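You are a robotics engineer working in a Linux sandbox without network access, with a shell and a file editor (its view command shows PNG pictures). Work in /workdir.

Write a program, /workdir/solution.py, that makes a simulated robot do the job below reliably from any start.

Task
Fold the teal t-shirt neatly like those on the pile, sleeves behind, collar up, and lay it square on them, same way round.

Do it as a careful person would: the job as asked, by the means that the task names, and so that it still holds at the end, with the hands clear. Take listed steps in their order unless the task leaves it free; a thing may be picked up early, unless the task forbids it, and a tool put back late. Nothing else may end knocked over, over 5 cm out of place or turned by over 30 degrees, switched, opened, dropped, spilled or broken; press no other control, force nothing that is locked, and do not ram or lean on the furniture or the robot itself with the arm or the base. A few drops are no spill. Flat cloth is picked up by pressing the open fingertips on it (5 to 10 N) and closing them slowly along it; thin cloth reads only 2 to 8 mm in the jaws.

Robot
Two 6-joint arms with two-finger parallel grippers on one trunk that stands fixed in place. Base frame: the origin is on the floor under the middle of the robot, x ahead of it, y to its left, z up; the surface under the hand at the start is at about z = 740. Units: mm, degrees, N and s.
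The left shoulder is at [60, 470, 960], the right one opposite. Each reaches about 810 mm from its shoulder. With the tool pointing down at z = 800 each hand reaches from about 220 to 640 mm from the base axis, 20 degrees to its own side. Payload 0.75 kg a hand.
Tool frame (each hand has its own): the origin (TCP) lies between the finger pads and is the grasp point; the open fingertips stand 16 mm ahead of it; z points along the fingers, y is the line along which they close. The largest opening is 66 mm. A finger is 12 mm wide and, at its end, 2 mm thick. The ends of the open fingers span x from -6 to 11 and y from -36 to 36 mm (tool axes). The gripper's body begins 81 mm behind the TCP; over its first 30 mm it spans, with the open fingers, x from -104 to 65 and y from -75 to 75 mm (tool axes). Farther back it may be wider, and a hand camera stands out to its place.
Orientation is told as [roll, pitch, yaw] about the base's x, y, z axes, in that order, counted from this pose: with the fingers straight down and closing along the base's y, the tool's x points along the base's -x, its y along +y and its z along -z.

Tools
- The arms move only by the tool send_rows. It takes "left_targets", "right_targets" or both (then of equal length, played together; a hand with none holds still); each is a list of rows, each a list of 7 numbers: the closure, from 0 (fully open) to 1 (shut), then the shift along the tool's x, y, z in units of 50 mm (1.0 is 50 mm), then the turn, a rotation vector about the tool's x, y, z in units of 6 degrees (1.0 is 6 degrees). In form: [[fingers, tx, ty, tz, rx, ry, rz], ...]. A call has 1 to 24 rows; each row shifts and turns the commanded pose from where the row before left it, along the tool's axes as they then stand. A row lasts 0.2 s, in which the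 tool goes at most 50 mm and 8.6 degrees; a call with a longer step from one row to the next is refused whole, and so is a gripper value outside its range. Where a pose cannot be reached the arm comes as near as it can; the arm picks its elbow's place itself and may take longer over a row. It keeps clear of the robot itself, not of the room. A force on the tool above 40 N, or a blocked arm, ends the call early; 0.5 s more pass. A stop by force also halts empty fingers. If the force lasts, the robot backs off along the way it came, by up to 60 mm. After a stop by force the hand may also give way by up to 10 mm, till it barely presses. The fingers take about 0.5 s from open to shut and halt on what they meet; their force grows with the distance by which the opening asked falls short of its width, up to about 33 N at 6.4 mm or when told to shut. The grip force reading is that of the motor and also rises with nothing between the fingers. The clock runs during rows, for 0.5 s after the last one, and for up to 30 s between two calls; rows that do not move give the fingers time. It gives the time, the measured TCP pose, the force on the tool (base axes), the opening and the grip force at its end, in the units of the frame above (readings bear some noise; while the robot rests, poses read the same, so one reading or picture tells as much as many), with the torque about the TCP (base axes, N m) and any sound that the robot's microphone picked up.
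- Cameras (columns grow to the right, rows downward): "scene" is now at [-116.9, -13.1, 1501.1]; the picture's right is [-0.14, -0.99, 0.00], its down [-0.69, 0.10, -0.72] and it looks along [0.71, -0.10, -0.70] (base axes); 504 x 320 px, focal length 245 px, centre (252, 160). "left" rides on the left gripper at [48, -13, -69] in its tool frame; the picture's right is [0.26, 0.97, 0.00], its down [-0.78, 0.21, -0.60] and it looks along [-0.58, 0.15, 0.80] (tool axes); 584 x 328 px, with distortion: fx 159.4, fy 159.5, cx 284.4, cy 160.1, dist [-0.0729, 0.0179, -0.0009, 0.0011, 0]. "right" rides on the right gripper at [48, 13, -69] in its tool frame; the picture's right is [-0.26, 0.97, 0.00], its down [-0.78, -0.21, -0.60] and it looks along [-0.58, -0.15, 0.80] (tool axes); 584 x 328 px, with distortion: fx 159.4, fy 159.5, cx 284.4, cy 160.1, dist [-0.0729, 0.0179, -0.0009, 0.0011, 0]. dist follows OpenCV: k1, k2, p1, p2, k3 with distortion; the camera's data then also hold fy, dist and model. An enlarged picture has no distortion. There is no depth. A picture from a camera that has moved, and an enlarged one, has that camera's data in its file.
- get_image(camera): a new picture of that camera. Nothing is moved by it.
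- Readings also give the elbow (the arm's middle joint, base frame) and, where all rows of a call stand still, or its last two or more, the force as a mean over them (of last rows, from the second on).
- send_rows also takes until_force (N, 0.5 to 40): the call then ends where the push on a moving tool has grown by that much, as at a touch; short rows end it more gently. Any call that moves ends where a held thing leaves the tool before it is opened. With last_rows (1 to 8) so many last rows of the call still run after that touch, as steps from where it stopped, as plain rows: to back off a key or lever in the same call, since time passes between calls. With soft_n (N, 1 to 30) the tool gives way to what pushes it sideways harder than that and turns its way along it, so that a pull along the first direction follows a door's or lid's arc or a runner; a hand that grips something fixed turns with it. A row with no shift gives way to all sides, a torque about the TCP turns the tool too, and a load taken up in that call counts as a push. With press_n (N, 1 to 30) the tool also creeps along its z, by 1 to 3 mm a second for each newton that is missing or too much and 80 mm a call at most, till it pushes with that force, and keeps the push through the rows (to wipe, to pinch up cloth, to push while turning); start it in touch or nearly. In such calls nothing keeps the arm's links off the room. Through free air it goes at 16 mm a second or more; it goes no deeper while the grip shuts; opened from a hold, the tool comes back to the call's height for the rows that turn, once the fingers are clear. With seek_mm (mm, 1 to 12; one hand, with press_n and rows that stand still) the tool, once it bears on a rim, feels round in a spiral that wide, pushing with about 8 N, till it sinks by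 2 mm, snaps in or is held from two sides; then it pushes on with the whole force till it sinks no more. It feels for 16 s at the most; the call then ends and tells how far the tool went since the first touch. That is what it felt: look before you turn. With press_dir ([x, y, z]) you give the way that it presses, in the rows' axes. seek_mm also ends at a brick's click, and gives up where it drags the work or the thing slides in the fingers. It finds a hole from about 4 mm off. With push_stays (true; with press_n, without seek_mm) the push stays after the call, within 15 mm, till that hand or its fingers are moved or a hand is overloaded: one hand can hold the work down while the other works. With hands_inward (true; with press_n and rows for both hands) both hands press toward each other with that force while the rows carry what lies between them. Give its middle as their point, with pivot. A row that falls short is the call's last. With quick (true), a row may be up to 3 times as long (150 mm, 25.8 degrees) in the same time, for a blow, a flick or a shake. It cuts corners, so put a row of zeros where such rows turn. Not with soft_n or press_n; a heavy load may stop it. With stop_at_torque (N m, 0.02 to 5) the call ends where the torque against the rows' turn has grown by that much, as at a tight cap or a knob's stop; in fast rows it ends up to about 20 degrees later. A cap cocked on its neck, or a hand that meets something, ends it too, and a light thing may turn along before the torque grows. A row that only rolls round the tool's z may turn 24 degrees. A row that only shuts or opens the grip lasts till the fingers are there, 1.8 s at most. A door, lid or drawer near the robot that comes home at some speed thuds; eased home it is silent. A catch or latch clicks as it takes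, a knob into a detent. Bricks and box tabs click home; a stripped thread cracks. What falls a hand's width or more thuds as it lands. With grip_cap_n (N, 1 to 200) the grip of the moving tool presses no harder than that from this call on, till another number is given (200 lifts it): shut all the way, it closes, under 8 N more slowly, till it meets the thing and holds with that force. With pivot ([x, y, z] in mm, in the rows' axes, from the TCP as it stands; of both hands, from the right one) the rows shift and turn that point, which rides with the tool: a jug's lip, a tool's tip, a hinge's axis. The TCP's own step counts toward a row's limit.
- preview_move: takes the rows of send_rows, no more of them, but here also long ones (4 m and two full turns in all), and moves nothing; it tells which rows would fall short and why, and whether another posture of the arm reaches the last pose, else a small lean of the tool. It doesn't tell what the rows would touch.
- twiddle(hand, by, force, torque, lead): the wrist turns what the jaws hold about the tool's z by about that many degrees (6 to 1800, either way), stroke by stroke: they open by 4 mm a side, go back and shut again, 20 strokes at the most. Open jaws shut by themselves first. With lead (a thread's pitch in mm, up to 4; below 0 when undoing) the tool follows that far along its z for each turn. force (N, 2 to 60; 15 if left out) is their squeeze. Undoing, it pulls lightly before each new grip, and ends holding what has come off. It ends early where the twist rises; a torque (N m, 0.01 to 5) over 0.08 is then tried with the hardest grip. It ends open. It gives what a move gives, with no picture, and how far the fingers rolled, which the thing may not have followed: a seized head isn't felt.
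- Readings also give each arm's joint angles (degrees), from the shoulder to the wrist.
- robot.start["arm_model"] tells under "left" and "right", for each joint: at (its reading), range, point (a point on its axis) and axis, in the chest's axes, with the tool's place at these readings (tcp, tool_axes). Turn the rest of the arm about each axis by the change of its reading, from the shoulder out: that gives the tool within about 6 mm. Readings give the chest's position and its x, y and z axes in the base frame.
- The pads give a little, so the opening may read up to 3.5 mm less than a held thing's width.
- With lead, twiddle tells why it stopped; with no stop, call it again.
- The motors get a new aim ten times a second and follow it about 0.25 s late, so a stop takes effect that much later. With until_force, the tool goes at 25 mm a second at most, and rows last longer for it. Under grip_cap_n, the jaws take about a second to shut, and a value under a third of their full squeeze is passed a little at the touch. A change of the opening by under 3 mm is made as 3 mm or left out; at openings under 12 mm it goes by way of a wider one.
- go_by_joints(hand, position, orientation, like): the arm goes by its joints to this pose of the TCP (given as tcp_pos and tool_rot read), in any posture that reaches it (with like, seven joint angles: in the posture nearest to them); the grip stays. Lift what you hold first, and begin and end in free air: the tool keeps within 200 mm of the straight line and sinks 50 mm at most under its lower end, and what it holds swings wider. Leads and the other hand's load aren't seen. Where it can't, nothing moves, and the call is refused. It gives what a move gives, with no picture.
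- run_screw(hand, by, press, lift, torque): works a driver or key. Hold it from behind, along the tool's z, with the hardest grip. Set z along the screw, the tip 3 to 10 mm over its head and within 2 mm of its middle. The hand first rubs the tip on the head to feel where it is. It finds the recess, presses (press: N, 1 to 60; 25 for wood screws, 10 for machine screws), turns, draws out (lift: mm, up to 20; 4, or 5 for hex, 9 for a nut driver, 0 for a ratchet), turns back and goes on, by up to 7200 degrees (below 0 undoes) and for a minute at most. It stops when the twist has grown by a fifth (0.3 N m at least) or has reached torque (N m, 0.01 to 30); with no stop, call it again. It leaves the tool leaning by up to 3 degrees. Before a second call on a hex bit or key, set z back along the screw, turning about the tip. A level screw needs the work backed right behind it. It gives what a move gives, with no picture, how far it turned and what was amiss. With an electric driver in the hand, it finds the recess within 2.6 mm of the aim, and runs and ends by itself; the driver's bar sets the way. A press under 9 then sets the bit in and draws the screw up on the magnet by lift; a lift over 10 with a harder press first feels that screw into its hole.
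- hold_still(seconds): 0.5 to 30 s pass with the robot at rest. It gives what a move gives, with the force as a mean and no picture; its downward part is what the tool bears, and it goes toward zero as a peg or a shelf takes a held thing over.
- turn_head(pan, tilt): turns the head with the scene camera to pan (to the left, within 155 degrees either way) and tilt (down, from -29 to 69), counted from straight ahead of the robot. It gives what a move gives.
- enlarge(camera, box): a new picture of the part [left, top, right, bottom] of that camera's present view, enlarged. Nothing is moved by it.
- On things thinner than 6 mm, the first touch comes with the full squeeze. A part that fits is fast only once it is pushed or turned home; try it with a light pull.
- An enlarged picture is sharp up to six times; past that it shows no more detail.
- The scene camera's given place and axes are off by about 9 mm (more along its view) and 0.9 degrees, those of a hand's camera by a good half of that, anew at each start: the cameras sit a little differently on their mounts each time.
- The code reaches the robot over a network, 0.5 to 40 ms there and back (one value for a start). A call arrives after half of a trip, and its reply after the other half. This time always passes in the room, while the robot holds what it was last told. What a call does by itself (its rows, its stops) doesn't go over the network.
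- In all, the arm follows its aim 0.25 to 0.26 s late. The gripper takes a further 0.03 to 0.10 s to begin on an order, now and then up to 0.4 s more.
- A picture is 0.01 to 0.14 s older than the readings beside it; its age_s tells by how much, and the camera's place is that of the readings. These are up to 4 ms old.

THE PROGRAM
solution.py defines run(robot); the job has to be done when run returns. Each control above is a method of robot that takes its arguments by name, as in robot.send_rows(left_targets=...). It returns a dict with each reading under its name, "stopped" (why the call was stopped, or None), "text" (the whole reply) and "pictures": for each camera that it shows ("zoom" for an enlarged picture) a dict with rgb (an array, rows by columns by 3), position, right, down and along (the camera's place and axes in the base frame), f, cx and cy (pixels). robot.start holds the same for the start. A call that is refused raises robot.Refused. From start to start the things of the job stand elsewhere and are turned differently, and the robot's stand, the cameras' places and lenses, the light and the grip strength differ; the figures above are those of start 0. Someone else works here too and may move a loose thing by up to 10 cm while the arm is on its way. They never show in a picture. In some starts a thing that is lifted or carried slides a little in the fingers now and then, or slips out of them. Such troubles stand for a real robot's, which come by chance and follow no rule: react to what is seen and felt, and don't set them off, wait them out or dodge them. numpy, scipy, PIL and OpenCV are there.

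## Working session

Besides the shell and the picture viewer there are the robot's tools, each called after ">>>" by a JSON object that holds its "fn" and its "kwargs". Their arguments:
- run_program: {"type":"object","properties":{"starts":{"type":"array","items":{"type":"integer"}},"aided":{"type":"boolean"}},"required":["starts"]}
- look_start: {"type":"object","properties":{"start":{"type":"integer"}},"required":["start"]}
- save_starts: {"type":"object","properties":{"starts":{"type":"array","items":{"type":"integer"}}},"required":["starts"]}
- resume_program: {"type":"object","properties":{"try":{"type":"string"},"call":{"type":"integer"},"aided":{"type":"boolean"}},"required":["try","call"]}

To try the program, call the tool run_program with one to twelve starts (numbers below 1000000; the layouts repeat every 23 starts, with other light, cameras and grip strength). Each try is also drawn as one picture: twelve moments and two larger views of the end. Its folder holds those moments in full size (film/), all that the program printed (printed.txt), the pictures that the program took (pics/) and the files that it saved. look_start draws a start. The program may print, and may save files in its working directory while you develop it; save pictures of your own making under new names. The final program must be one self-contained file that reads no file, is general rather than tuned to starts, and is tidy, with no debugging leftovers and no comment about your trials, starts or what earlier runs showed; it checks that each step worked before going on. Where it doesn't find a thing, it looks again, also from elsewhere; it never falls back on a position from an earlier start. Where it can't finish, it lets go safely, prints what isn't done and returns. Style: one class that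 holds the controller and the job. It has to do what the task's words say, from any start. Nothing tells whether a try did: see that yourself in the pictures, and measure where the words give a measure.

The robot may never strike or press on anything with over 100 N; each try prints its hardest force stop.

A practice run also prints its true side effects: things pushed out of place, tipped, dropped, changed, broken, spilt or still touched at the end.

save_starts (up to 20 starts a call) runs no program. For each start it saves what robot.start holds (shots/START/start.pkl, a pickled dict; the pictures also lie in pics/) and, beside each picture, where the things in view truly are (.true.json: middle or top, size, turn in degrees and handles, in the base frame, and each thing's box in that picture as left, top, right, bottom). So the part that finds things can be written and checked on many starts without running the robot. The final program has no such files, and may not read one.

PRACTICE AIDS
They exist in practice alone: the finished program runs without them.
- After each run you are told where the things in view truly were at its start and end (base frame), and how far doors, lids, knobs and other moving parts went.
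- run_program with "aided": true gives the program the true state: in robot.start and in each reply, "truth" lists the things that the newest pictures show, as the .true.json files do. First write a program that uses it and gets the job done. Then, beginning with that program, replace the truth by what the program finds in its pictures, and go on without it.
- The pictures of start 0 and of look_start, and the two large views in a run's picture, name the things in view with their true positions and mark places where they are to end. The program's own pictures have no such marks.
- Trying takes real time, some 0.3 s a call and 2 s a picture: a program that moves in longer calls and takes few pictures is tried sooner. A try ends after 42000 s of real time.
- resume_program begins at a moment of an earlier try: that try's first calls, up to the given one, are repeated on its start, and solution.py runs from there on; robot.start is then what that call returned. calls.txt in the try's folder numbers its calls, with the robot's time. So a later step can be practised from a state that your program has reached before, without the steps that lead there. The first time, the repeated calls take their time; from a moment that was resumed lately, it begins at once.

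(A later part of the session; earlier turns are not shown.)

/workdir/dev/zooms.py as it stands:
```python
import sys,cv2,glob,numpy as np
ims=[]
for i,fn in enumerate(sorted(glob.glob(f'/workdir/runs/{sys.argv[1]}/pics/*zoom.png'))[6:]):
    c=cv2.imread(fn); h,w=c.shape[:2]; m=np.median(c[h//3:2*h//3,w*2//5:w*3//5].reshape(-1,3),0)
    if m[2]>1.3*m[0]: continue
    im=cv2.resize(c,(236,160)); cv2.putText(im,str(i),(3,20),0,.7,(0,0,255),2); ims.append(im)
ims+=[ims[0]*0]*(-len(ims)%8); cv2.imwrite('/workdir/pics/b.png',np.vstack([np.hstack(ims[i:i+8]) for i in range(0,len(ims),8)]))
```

>>> {"fn": "run_program", "kwargs": {"starts": [759001,759009,759020,759010,759005,759008,759013,759015,759016,759017,759019,759022]}}

```text
start 759001: the program ran to its end; ended at 194 s after 130 calls; force stops 0; side effects: none; picture: runs/068_start759001/film.png
truly, at the start (base frame, mm): teal crew t-shirt middle [426.0, 18.0, 768.0], its own corners (two of the hem, then the upper outer ends) [[361.0, 27.0, 742.0], [400.0, -55.0, 742.0], [434.0, -78.0, 741.0], [371.0, 94.0, 741.0]], the middle of its top edge [527.0, 10.0, 742.0], 20% lying open; folded red crew t-shirt middle [323.0, -269.0, 771.0], turned -105.0 degrees; folded blue crew t-shirt middle [330.0, -280.0, 750.0], turned -108.0 degrees
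truly, at the end (base frame, mm): teal crew t-shirt middle [325.0, -266.0, 792.0], its own corners (two of the hem, then the upper outer ends) [[436.0, -267.0, 783.0], [401.0, -302.0, 783.0], [342.0, -229.0, 783.0], [352.0, -316.0, 792.0]], the middle of its top edge [436.0, -288.0, 783.0], 29% lying open

start 759009: the program ran to its end; ended at 200 s after 137 calls; force stops 0; side effects: none; picture: runs/068_start759009/film.png
truly, at the start (base frame, mm): teal crew t-shirt middle [484.0, 153.0, 768.0], its own corners (two of the hem, then the upper outer ends) [[420.0, 167.0, 742.0], [452.0, 82.0, 742.0], [485.0, 56.0, 741.0], [436.0, 233.0, 741.0]], the middle of its top edge [585.0, 137.0, 742.0], 20% lying open; folded red crew t-shirt middle [391.0, -245.0, 771.0], turned -83.0 degrees; folded blue crew t-shirt middle [404.0, -248.0, 750.0], turned -86.0 degrees
truly, at the end (base frame, mm): teal crew t-shirt middle [385.0, -256.0, 795.0], its own corners (two of the hem, then the upper outer ends) [[487.0, -210.0, 783.0], [434.0, -244.0, 789.0], [404.0, -193.0, 782.0], [433.0, -297.0, 796.0]], the middle of its top edge [506.0, -256.0, 783.0], 27% lying open

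start 759020: the program ran to its end; ended at 217 s after 157 calls; force stops 0; side effects: none; picture: runs/068_start759020/film.png
truly, at the start (base frame, mm): teal crew t-shirt middle [550.0, 114.0, 768.0], its own corners (two of the hem, then the upper outer ends) [[491.0, 141.0, 742.0], [505.0, 51.0, 742.0], [530.0, 19.0, 741.0], [520.0, 202.0, 741.0]], the middle of its top edge [645.0, 77.0, 742.0], 21% lying open
truly, at the end (base frame, mm): teal crew t-shirt middle [532.0, -346.0, 794.0], its own corners (two of the hem, then the upper outer ends) [[647.0, -347.0, 783.0], [642.0, -397.0, 782.0], [560.0, -284.0, 782.0], [540.0, -392.0, 794.0]], the middle of its top edge [625.0, -389.0, 793.0], 26% lying open

start 759010: the program ran to its end; ended at 884 s after 575 calls; force stops 0; side effects: none; picture: runs/068_start759010/film.png
truly, at the start (base frame, mm): teal crew t-shirt middle [557.0, 186.0, 768.0], its own corners (two of the hem, then the upper outer ends) [[498.0, 214.0, 742.0], [511.0, 123.0, 742.0], [537.0, 91.0, 741.0], [527.0, 274.0, 741.0]], the middle of its top edge [652.0, 149.0, 742.0], 21% lying open; folded red crew t-shirt middle [542.0, -304.0, 771.0], turned -103.0 degrees; folded blue crew t-shirt middle [550.0, -317.0, 750.0], turned -105.0 degrees
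truly, at the end (base frame, mm): teal crew t-shirt middle [546.0, -298.0, 794.0], its own corners (two of the hem, then the upper outer ends) [[657.0, -278.0, 783.0], [629.0, -330.0, 783.0], [594.0, -257.0, 783.0], [573.0, -347.0, 794.0]], the middle of its top edge [644.0, -342.0, 785.0], 27% lying open

start 759005: the program ran to its end; ended at 222 s after 155 calls; force stops 0; side effects: none; picture: runs/068_start759005/film.png
truly, at the start (base frame, mm): teal crew t-shirt middle [416.0, 44.0, 768.0], its own corners (two of the hem, then the upper outer ends) [[351.0, 49.0, 742.0], [397.0, -31.0, 742.0], [432.0, -51.0, 741.0], [357.0, 116.0, 741.0]], the middle of its top edge [518.0, 44.0, 742.0], 21% lying open; folded red crew t-shirt middle [360.0, -413.0, 771.0], turned -90.0 degrees; folded blue crew t-shirt middle [371.0, -422.0, 750.0], turned -93.0 degrees
truly, at the end (base frame, mm): teal crew t-shirt middle [346.0, -422.0, 793.0], its own corners (two of the hem, then the upper outer ends) [[456.0, -402.0, 783.0], [407.0, -434.0, 783.0], [373.0, -384.0, 783.0], [388.0, -466.0, 792.0]], the middle of its top edge [461.0, -426.0, 785.0], 29% lying open; folded red crew t-shirt middle [345.0, -416.0, 771.0], turned -96.0 degrees; folded blue crew t-shirt middle [356.0, -426.0, 750.0], turned -98.0 degrees

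start 759008: the program ran to its end; ended at 216 s after 145 calls; force stops 0; side effects: none; picture: runs/068_start759008/film.png
truly, at the start (base frame, mm): teal crew t-shirt middle [411.0, 115.0, 768.0], its own corners (two of the hem, then the upper outer ends) [[346.0, 117.0, 742.0], [395.0, 39.0, 742.0], [431.0, 20.0, 741.0], [349.0, 184.0, 741.0]], the middle of its top edge [513.0, 119.0, 742.0], 20% lying open; folded red crew t-shirt middle [430.0, -385.0, 771.0], turned -101.0 degrees; folded blue crew t-shirt middle [438.0, -399.0, 750.0], turned -104.0 degrees
truly, at the end (base frame, mm): teal crew t-shirt middle [448.0, -405.0, 794.0], its own corners (two of the hem, then the upper outer ends) [[537.0, -397.0, 783.0], [523.0, -464.0, 783.0], [465.0, -382.0, 782.0], [510.0, -443.0, 788.0]], the middle of its top edge [558.0, -426.0, 779.0], 30% lying open; folded red crew t-shirt middle [440.0, -410.0, 771.0], turned -101.0 degrees; folded blue crew t-shirt middle [456.0, -399.0, 750.0], turned -104.0 degrees

start 759013: the program ran to its end; ended at 209 s after 142 calls; force stops 0; side effects: none; picture: runs/068_start759013/film.png
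truly, at the start (base frame, mm): teal crew t-shirt middle [439.0, 66.0, 768.0], its own corners (two of the hem, then the upper outer ends) [[384.0, 102.0, 742.0], [385.0, 10.0, 742.0], [406.0, -25.0, 741.0], [422.0, 158.0, 741.0]], the middle of its top edge [528.0, 16.0, 742.0], 20% lying open; folded red crew t-shirt middle [450.0, -357.0, 771.0], turned -115.0 degrees; folded blue crew t-shirt middle [455.0, -363.0, 750.0], turned -117.0 degrees
truly, at the end (base frame, mm): teal crew t-shirt middle [444.0, -377.0, 791.0], its own corners (two of the hem, then the upper outer ends) [[552.0, -379.0, 783.0], [517.0, -428.0, 783.0], [484.0, -351.0, 783.0], [461.0, -417.0, 791.0]], the middle of its top edge [554.0, -408.0, 780.0], 30% lying open; folded red crew t-shirt middle [442.0, -376.0, 771.0], turned -110.0 degrees; folded blue crew t-shirt middle [457.0, -363.0, 750.0], turned -114.0 degrees

start 759015: the program ran to its end; ended at 196 s after 136 calls; force stops 0; side effects: none; picture: runs/068_start759015/film.png
truly, at the start (base frame, mm): teal crew t-shirt middle [349.0, 147.0, 768.0], its own corners (two of the hem, then the upper outer ends) [[284.0, 142.0, 742.0], [340.0, 70.0, 742.0], [378.0, 54.0, 741.0], [280.0, 209.0, 741.0]], the middle of its top edge [450.0, 161.0, 742.0], 21% lying open; folded red crew t-shirt middle [420.0, -285.0, 771.0], turned -60.0 degrees; folded blue crew t-shirt middle [432.0, -290.0, 750.0], turned -63.0 degrees
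truly, at the end (base frame, mm): teal crew t-shirt middle [415.0, -285.0, 793.0], its own corners (two of the hem, then the upper outer ends) [[484.0, -195.0, 783.0], [492.0, -252.0, 786.0], [431.0, -225.0, 782.0], [448.0, -314.0, 792.0]], the middle of its top edge [506.0, -216.0, 783.0], 29% lying open

start 759016: the program ran to its end; ended at 209 s after 141 calls; force stops 0; side effects: none; picture: runs/068_start759016/film.png
truly, at the start (base frame, mm): teal crew t-shirt middle [408.0, 39.0, 768.0], its own corners (two of the hem, then the upper outer ends) [[343.0, 39.0, 742.0], [395.0, -37.0, 742.0], [431.0, -55.0, 741.0], [343.0, 106.0, 741.0]], the middle of its top edge [510.0, 47.0, 742.0], 20% lying open; folded red crew t-shirt middle [383.0, -327.0, 771.0], turned -63.0 degrees; folded blue crew t-shirt middle [396.0, -332.0, 750.0], turned -65.0 degrees
truly, at the end (base frame, mm): teal crew t-shirt middle [396.0, -321.0, 797.0], its own corners (two of the hem, then the upper outer ends) [[473.0, -279.0, 783.0], [456.0, -297.0, 787.0], [393.0, -258.0, 783.0], [463.0, -327.0, 797.0]], the middle of its top edge [493.0, -257.0, 787.0], 28% lying open; folded red crew t-shirt middle [395.0, -311.0, 771.0], turned -56.0 degrees

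start 759017: the program ran to its end; ended at 199 s after 133 calls; force stops 0; side effects: none; picture: runs/068_start759017/film.png
truly, at the start (base frame, mm): teal crew t-shirt middle [381.0, 117.0, 768.0], its own corners (two of the hem, then the upper outer ends) [[319.0, 137.0, 742.0], [344.0, 49.0, 742.0], [374.0, 21.0, 741.0], [340.0, 201.0, 741.0]], the middle of its top edge [480.0, 94.0, 742.0], 20% lying open; folded red crew t-shirt middle [469.0, -318.0, 771.0], turned -77.0 degrees; folded blue crew t-shirt middle [483.0, -317.0, 750.0], turned -80.0 degrees
truly, at the end (base frame, mm): teal crew t-shirt middle [476.0, -316.0, 794.0], its own corners (two of the hem, then the upper outer ends) [[558.0, -236.0, 783.0], [552.0, -298.0, 783.0], [468.0, -263.0, 783.0], [520.0, -333.0, 798.0]], the middle of its top edge [582.0, -284.0, 786.0], 27% lying open

start 759019: the program ran to its end; ended at 197 s after 130 calls; force stops 0; side effects: none; picture: runs/068_start759019/film.png
truly, at the start (base frame, mm): teal crew t-shirt middle [427.0, 85.0, 768.0], its own corners (two of the hem, then the upper outer ends) [[362.0, 82.0, 742.0], [417.0, 8.0, 742.0], [454.0, -8.0, 741.0], [359.0, 149.0, 741.0]], the middle of its top edge [528.0, 97.0, 742.0], 20% lying open; folded red crew t-shirt middle [470.0, -212.0, 771.0], turned -72.0 degrees; folded blue crew t-shirt middle [483.0, -212.0, 750.0], turned -75.0 degrees
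truly, at the end (base frame, mm): teal crew t-shirt middle [476.0, -207.0, 794.0], its own corners (two of the hem, then the upper outer ends) [[557.0, -114.0, 786.0], [547.0, -192.0, 783.0], [469.0, -165.0, 783.0], [534.0, -215.0, 793.0]], the middle of its top edge [583.0, -162.0, 782.0], 29% lying open

start 759022: the program ran to its end; ended at 206 s after 138 calls; force stops 0; side effects: none; picture: runs/068_start759022/film.png
truly, at the start (base frame, mm): teal crew t-shirt middle [448.0, 80.0, 768.0], its own corners (two of the hem, then the upper outer ends) [[397.0, 121.0, 742.0], [388.0, 30.0, 742.0], [405.0, -7.0, 741.0], [440.0, 173.0, 741.0]], the middle of its top edge [531.0, 21.0, 742.0], 20% lying open; folded red crew t-shirt middle [425.0, -276.0, 771.0], turned -81.0 degrees; folded blue crew t-shirt middle [438.0, -277.0, 750.0], turned -84.0 degrees
truly, at the end (base frame, mm): teal crew t-shirt middle [423.0, -285.0, 793.0], its own corners (two of the hem, then the upper outer ends) [[524.0, -238.0, 783.0], [509.0, -287.0, 783.0], [425.0, -251.0, 783.0], [461.0, -319.0, 793.0]], the middle of its top edge [537.0, -268.0, 785.0], 28% lying open
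```

```bash
cd /workdir && md5sum solution.py dev/final_068.py && wc -l solution.py && timeout 500 python3 dev/replay.py 068
```

```text
6282ce0bd09635f3842a7be91caab6d6  solution.py
6282ce0bd09635f3842a7be91caab6d6  dev/final_068.py
1102 solution.py
759001 looks 15 lays [30] size [-5  8] edges [8 2 6 7] turn -3 out 5 dist 31 wr 19 [] | end [-6  8] out 5 dist 35 [] pile 3 mm 2 deg
759005 looks 17 lays [34, 40, 41] size [1 4] edges [10 -7  7  1] turn 2 out 4 dist 50 wr 19 [] | end [2 7] out 4 dist 57 [] pile 14 mm -7 deg
759008 looks 16 lays [48, 40] size [-21  13] edges [21 -1  0 11] turn -1 out 8 dist 46 wr 13 [] | end [-19  20] out 2 dist 64 [] pile 19 mm 2 deg
759009 looks 16 lays [144, 34] size [-4 -9] edges [ 3  4 -1 -6] turn -0 out 4 dist 24 wr 18 [] | end [-2 -9] out 3 dist 23 [] pile 5 mm -3 deg
759010 looks 63 lays [40] size [-12  -6] edges [ 9 -1 -3 -7] turn 0 out 3 dist 30 wr 17 [] | end [-12  -5] out 5 dist 46 [] pile 12 mm -7 deg
759013 looks 16 lays [84, 49] size [-9 10] edges [11 -4  1  6] turn -1 out 2 dist 40 wr 19 [] | end [-12  18] out 2 dist 30 [] pile 17 mm 6 deg
759015 looks 15 lays [51] size [-4 -4] edges [10  6  4  2] turn -2 out 3 dist 24 wr 17 [] | end [-4  9] out 4 dist 20 [] pile 8 mm 0 deg
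759016 looks 16 lays [80, 43] size [-6 -6] edges [ 0 -2 -4 -8] turn -3 out 5 dist 28 wr 21 [] | end [-5  5] out 4 dist 44 [] pile 22 mm 6 deg
759017 looks 15 lays [51] size [-14  -7] edges [14  3  0 -3] turn 0 out 3 dist 72 wr 16 [] | end [-13  -5] out 2 dist 66 [] pile 6 mm 6 deg
759019 looks 15 lays [60] size [1 4] edges [3 5 4 9] turn 0 out 9 dist 59 wr 14 [] | end [4 7] out 6 dist 57 [] pile 12 mm 6 deg
759020 looks 17 lays [50] size [ -9 -13] edges [10 10 -6  3] turn -3 out 3 dist 38 wr 17 [] | end [-8 -9] out 4 dist 56 [] pile 12 mm 9 deg
759022 looks 16 lays [140, 30] size [-4 -3] edges [11  0  8 -2] turn -3 out 2 dist 21 wr 19 [] | end [-8  2] out 3 dist 14 [] pile 2 mm 0 deg
```

View /workdir/pics/a.png

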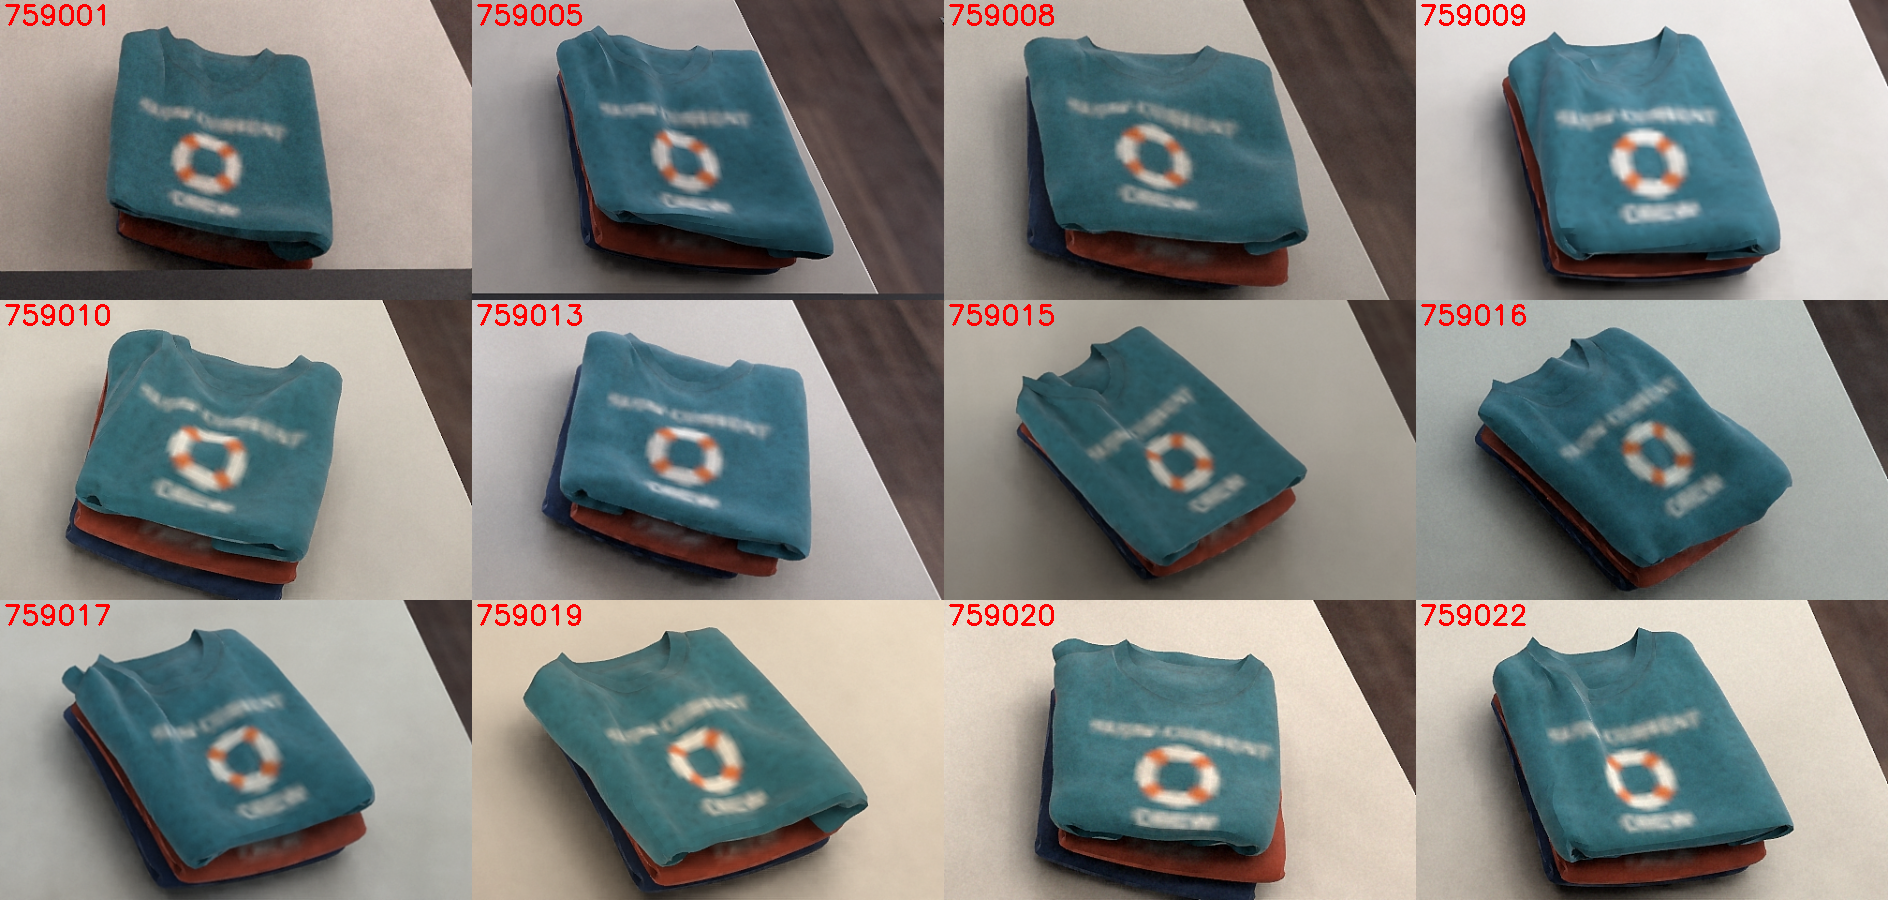

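```bash
cd /workdir && timeout 300 python3 dev/zooms.py 068_start759010; ls -d */068* 2>/dev/null | head -20; for d in $(ls -d */068_start* 2>/dev/null); do echo "== $d"; cat $d/printed.txt 2>/dev/null | head -10; done
```

```text
runs/068_start759001
runs/068_start759005
runs/068_start759008
runs/068_start759009
runs/068_start759010
runs/068_start759013
runs/068_start759015
runs/068_start759016
runs/068_start759017
runs/068_start759019
runs/068_start759020
runs/068_start759022
== runs/068_start759001
== runs/068_start759005
== runs/068_start759008
== runs/068_start759009
== runs/068_start759010
== runs/068_start759013
== runs/068_start759015
== runs/068_start759016
== runs/068_start759017
== runs/068_start759019
== runs/068_start759020
== runs/068_start759022
```

View /workdir/pics/b.png

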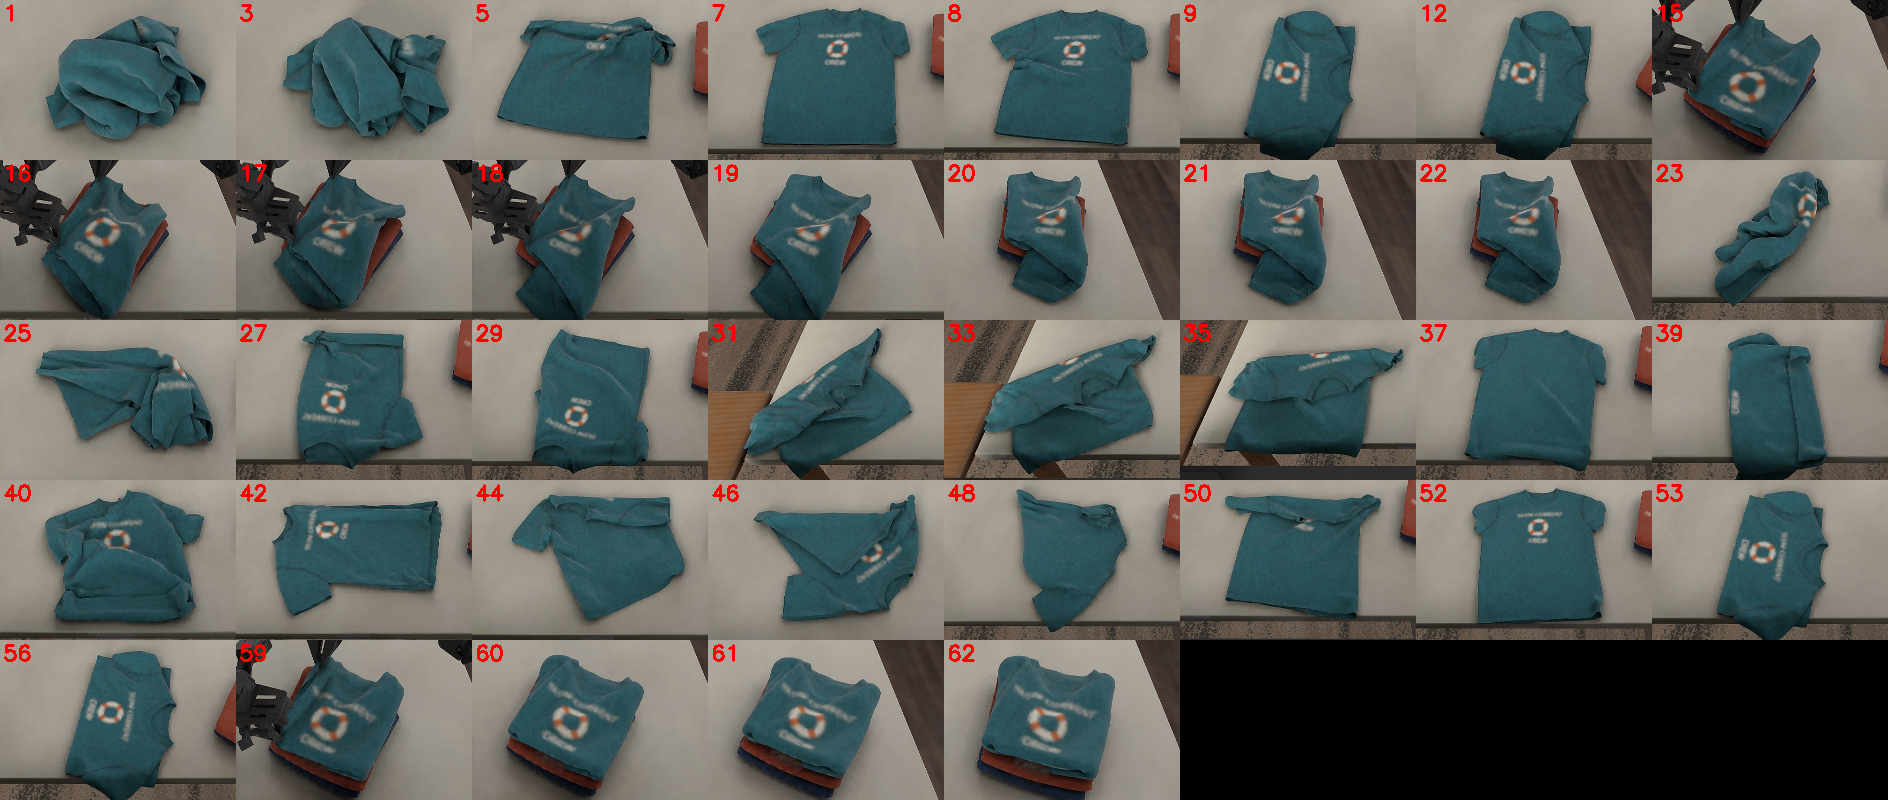

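```bash
cd /workdir; ls runs/068_start759010; python3 -m py_compile solution.py && echo compiled; grep -nE "open\(|imwrite|\.save\(|truth|DEV|pickle|np\.load" solution.py; grep -nE "^class |^def |^import |^from " solution.py; grep -n "print(" solution.py; cat dev/zooms.py | head -40; head -5 runs/068_start759010/calls.txt; for d in runs/068_start*; do echo $d $(grep -ciE "slip|left the|leaves|thud|stopped" $d/calls.txt); done
```

```text
calls.txt
film
film.png
pics
printed.txt
solution.py
compiled
6:import itertools
7:import re
8:from contextlib import suppress
9:from types import SimpleNamespace
11:import cv2
12:import numpy as np
13:from scipy.ndimage import map_coordinates
14:from scipy.optimize import least_squares
15:from scipy.spatial import KDTree
16:from scipy.spatial.transform import Rotation
58:def run(robot):
62:class ShirtFolder:
1102:            print('Not done:', what)
import sys,cv2,glob,numpy as np
ims=[]
for i,fn in enumerate(sorted(glob.glob(f'/workdir/runs/{sys.argv[1]}/pics/*zoom.png'))[6:]):
    c=cv2.imread(fn); h,w=c.shape[:2]; m=np.median(c[h//3:2*h//3,w*2//5:w*3//5].reshape(-1,3),0)
    if m[2]>1.3*m[0]: continue
    im=cv2.resize(c,(236,160)); cv2.putText(im,str(i),(3,20),0,.7,(0,0,255),2); ims.append(im)
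ims+=[ims[0]*0]*(-len(ims)%8); cv2.imwrite('/workdir/pics/b.png',np.vstack([np.hstack(ims[i:i+8]) for i in range(0,len(ims),8)]))
1 3.3 s send_rows
2 4.1 s go_by_joints
3 4.8 s go_by_joints
4 6.0 s turn_head
5 6.0 s get_image
runs/068_start759001 0
runs/068_start759005 0
runs/068_start759008 0
runs/068_start759009 0
runs/068_start759010 0
runs/068_start759013 0
runs/068_start759015 0
runs/068_start759016 0
runs/068_start759017 0
runs/068_start759019 0
runs/068_start759020 0
runs/068_start759022 0
```

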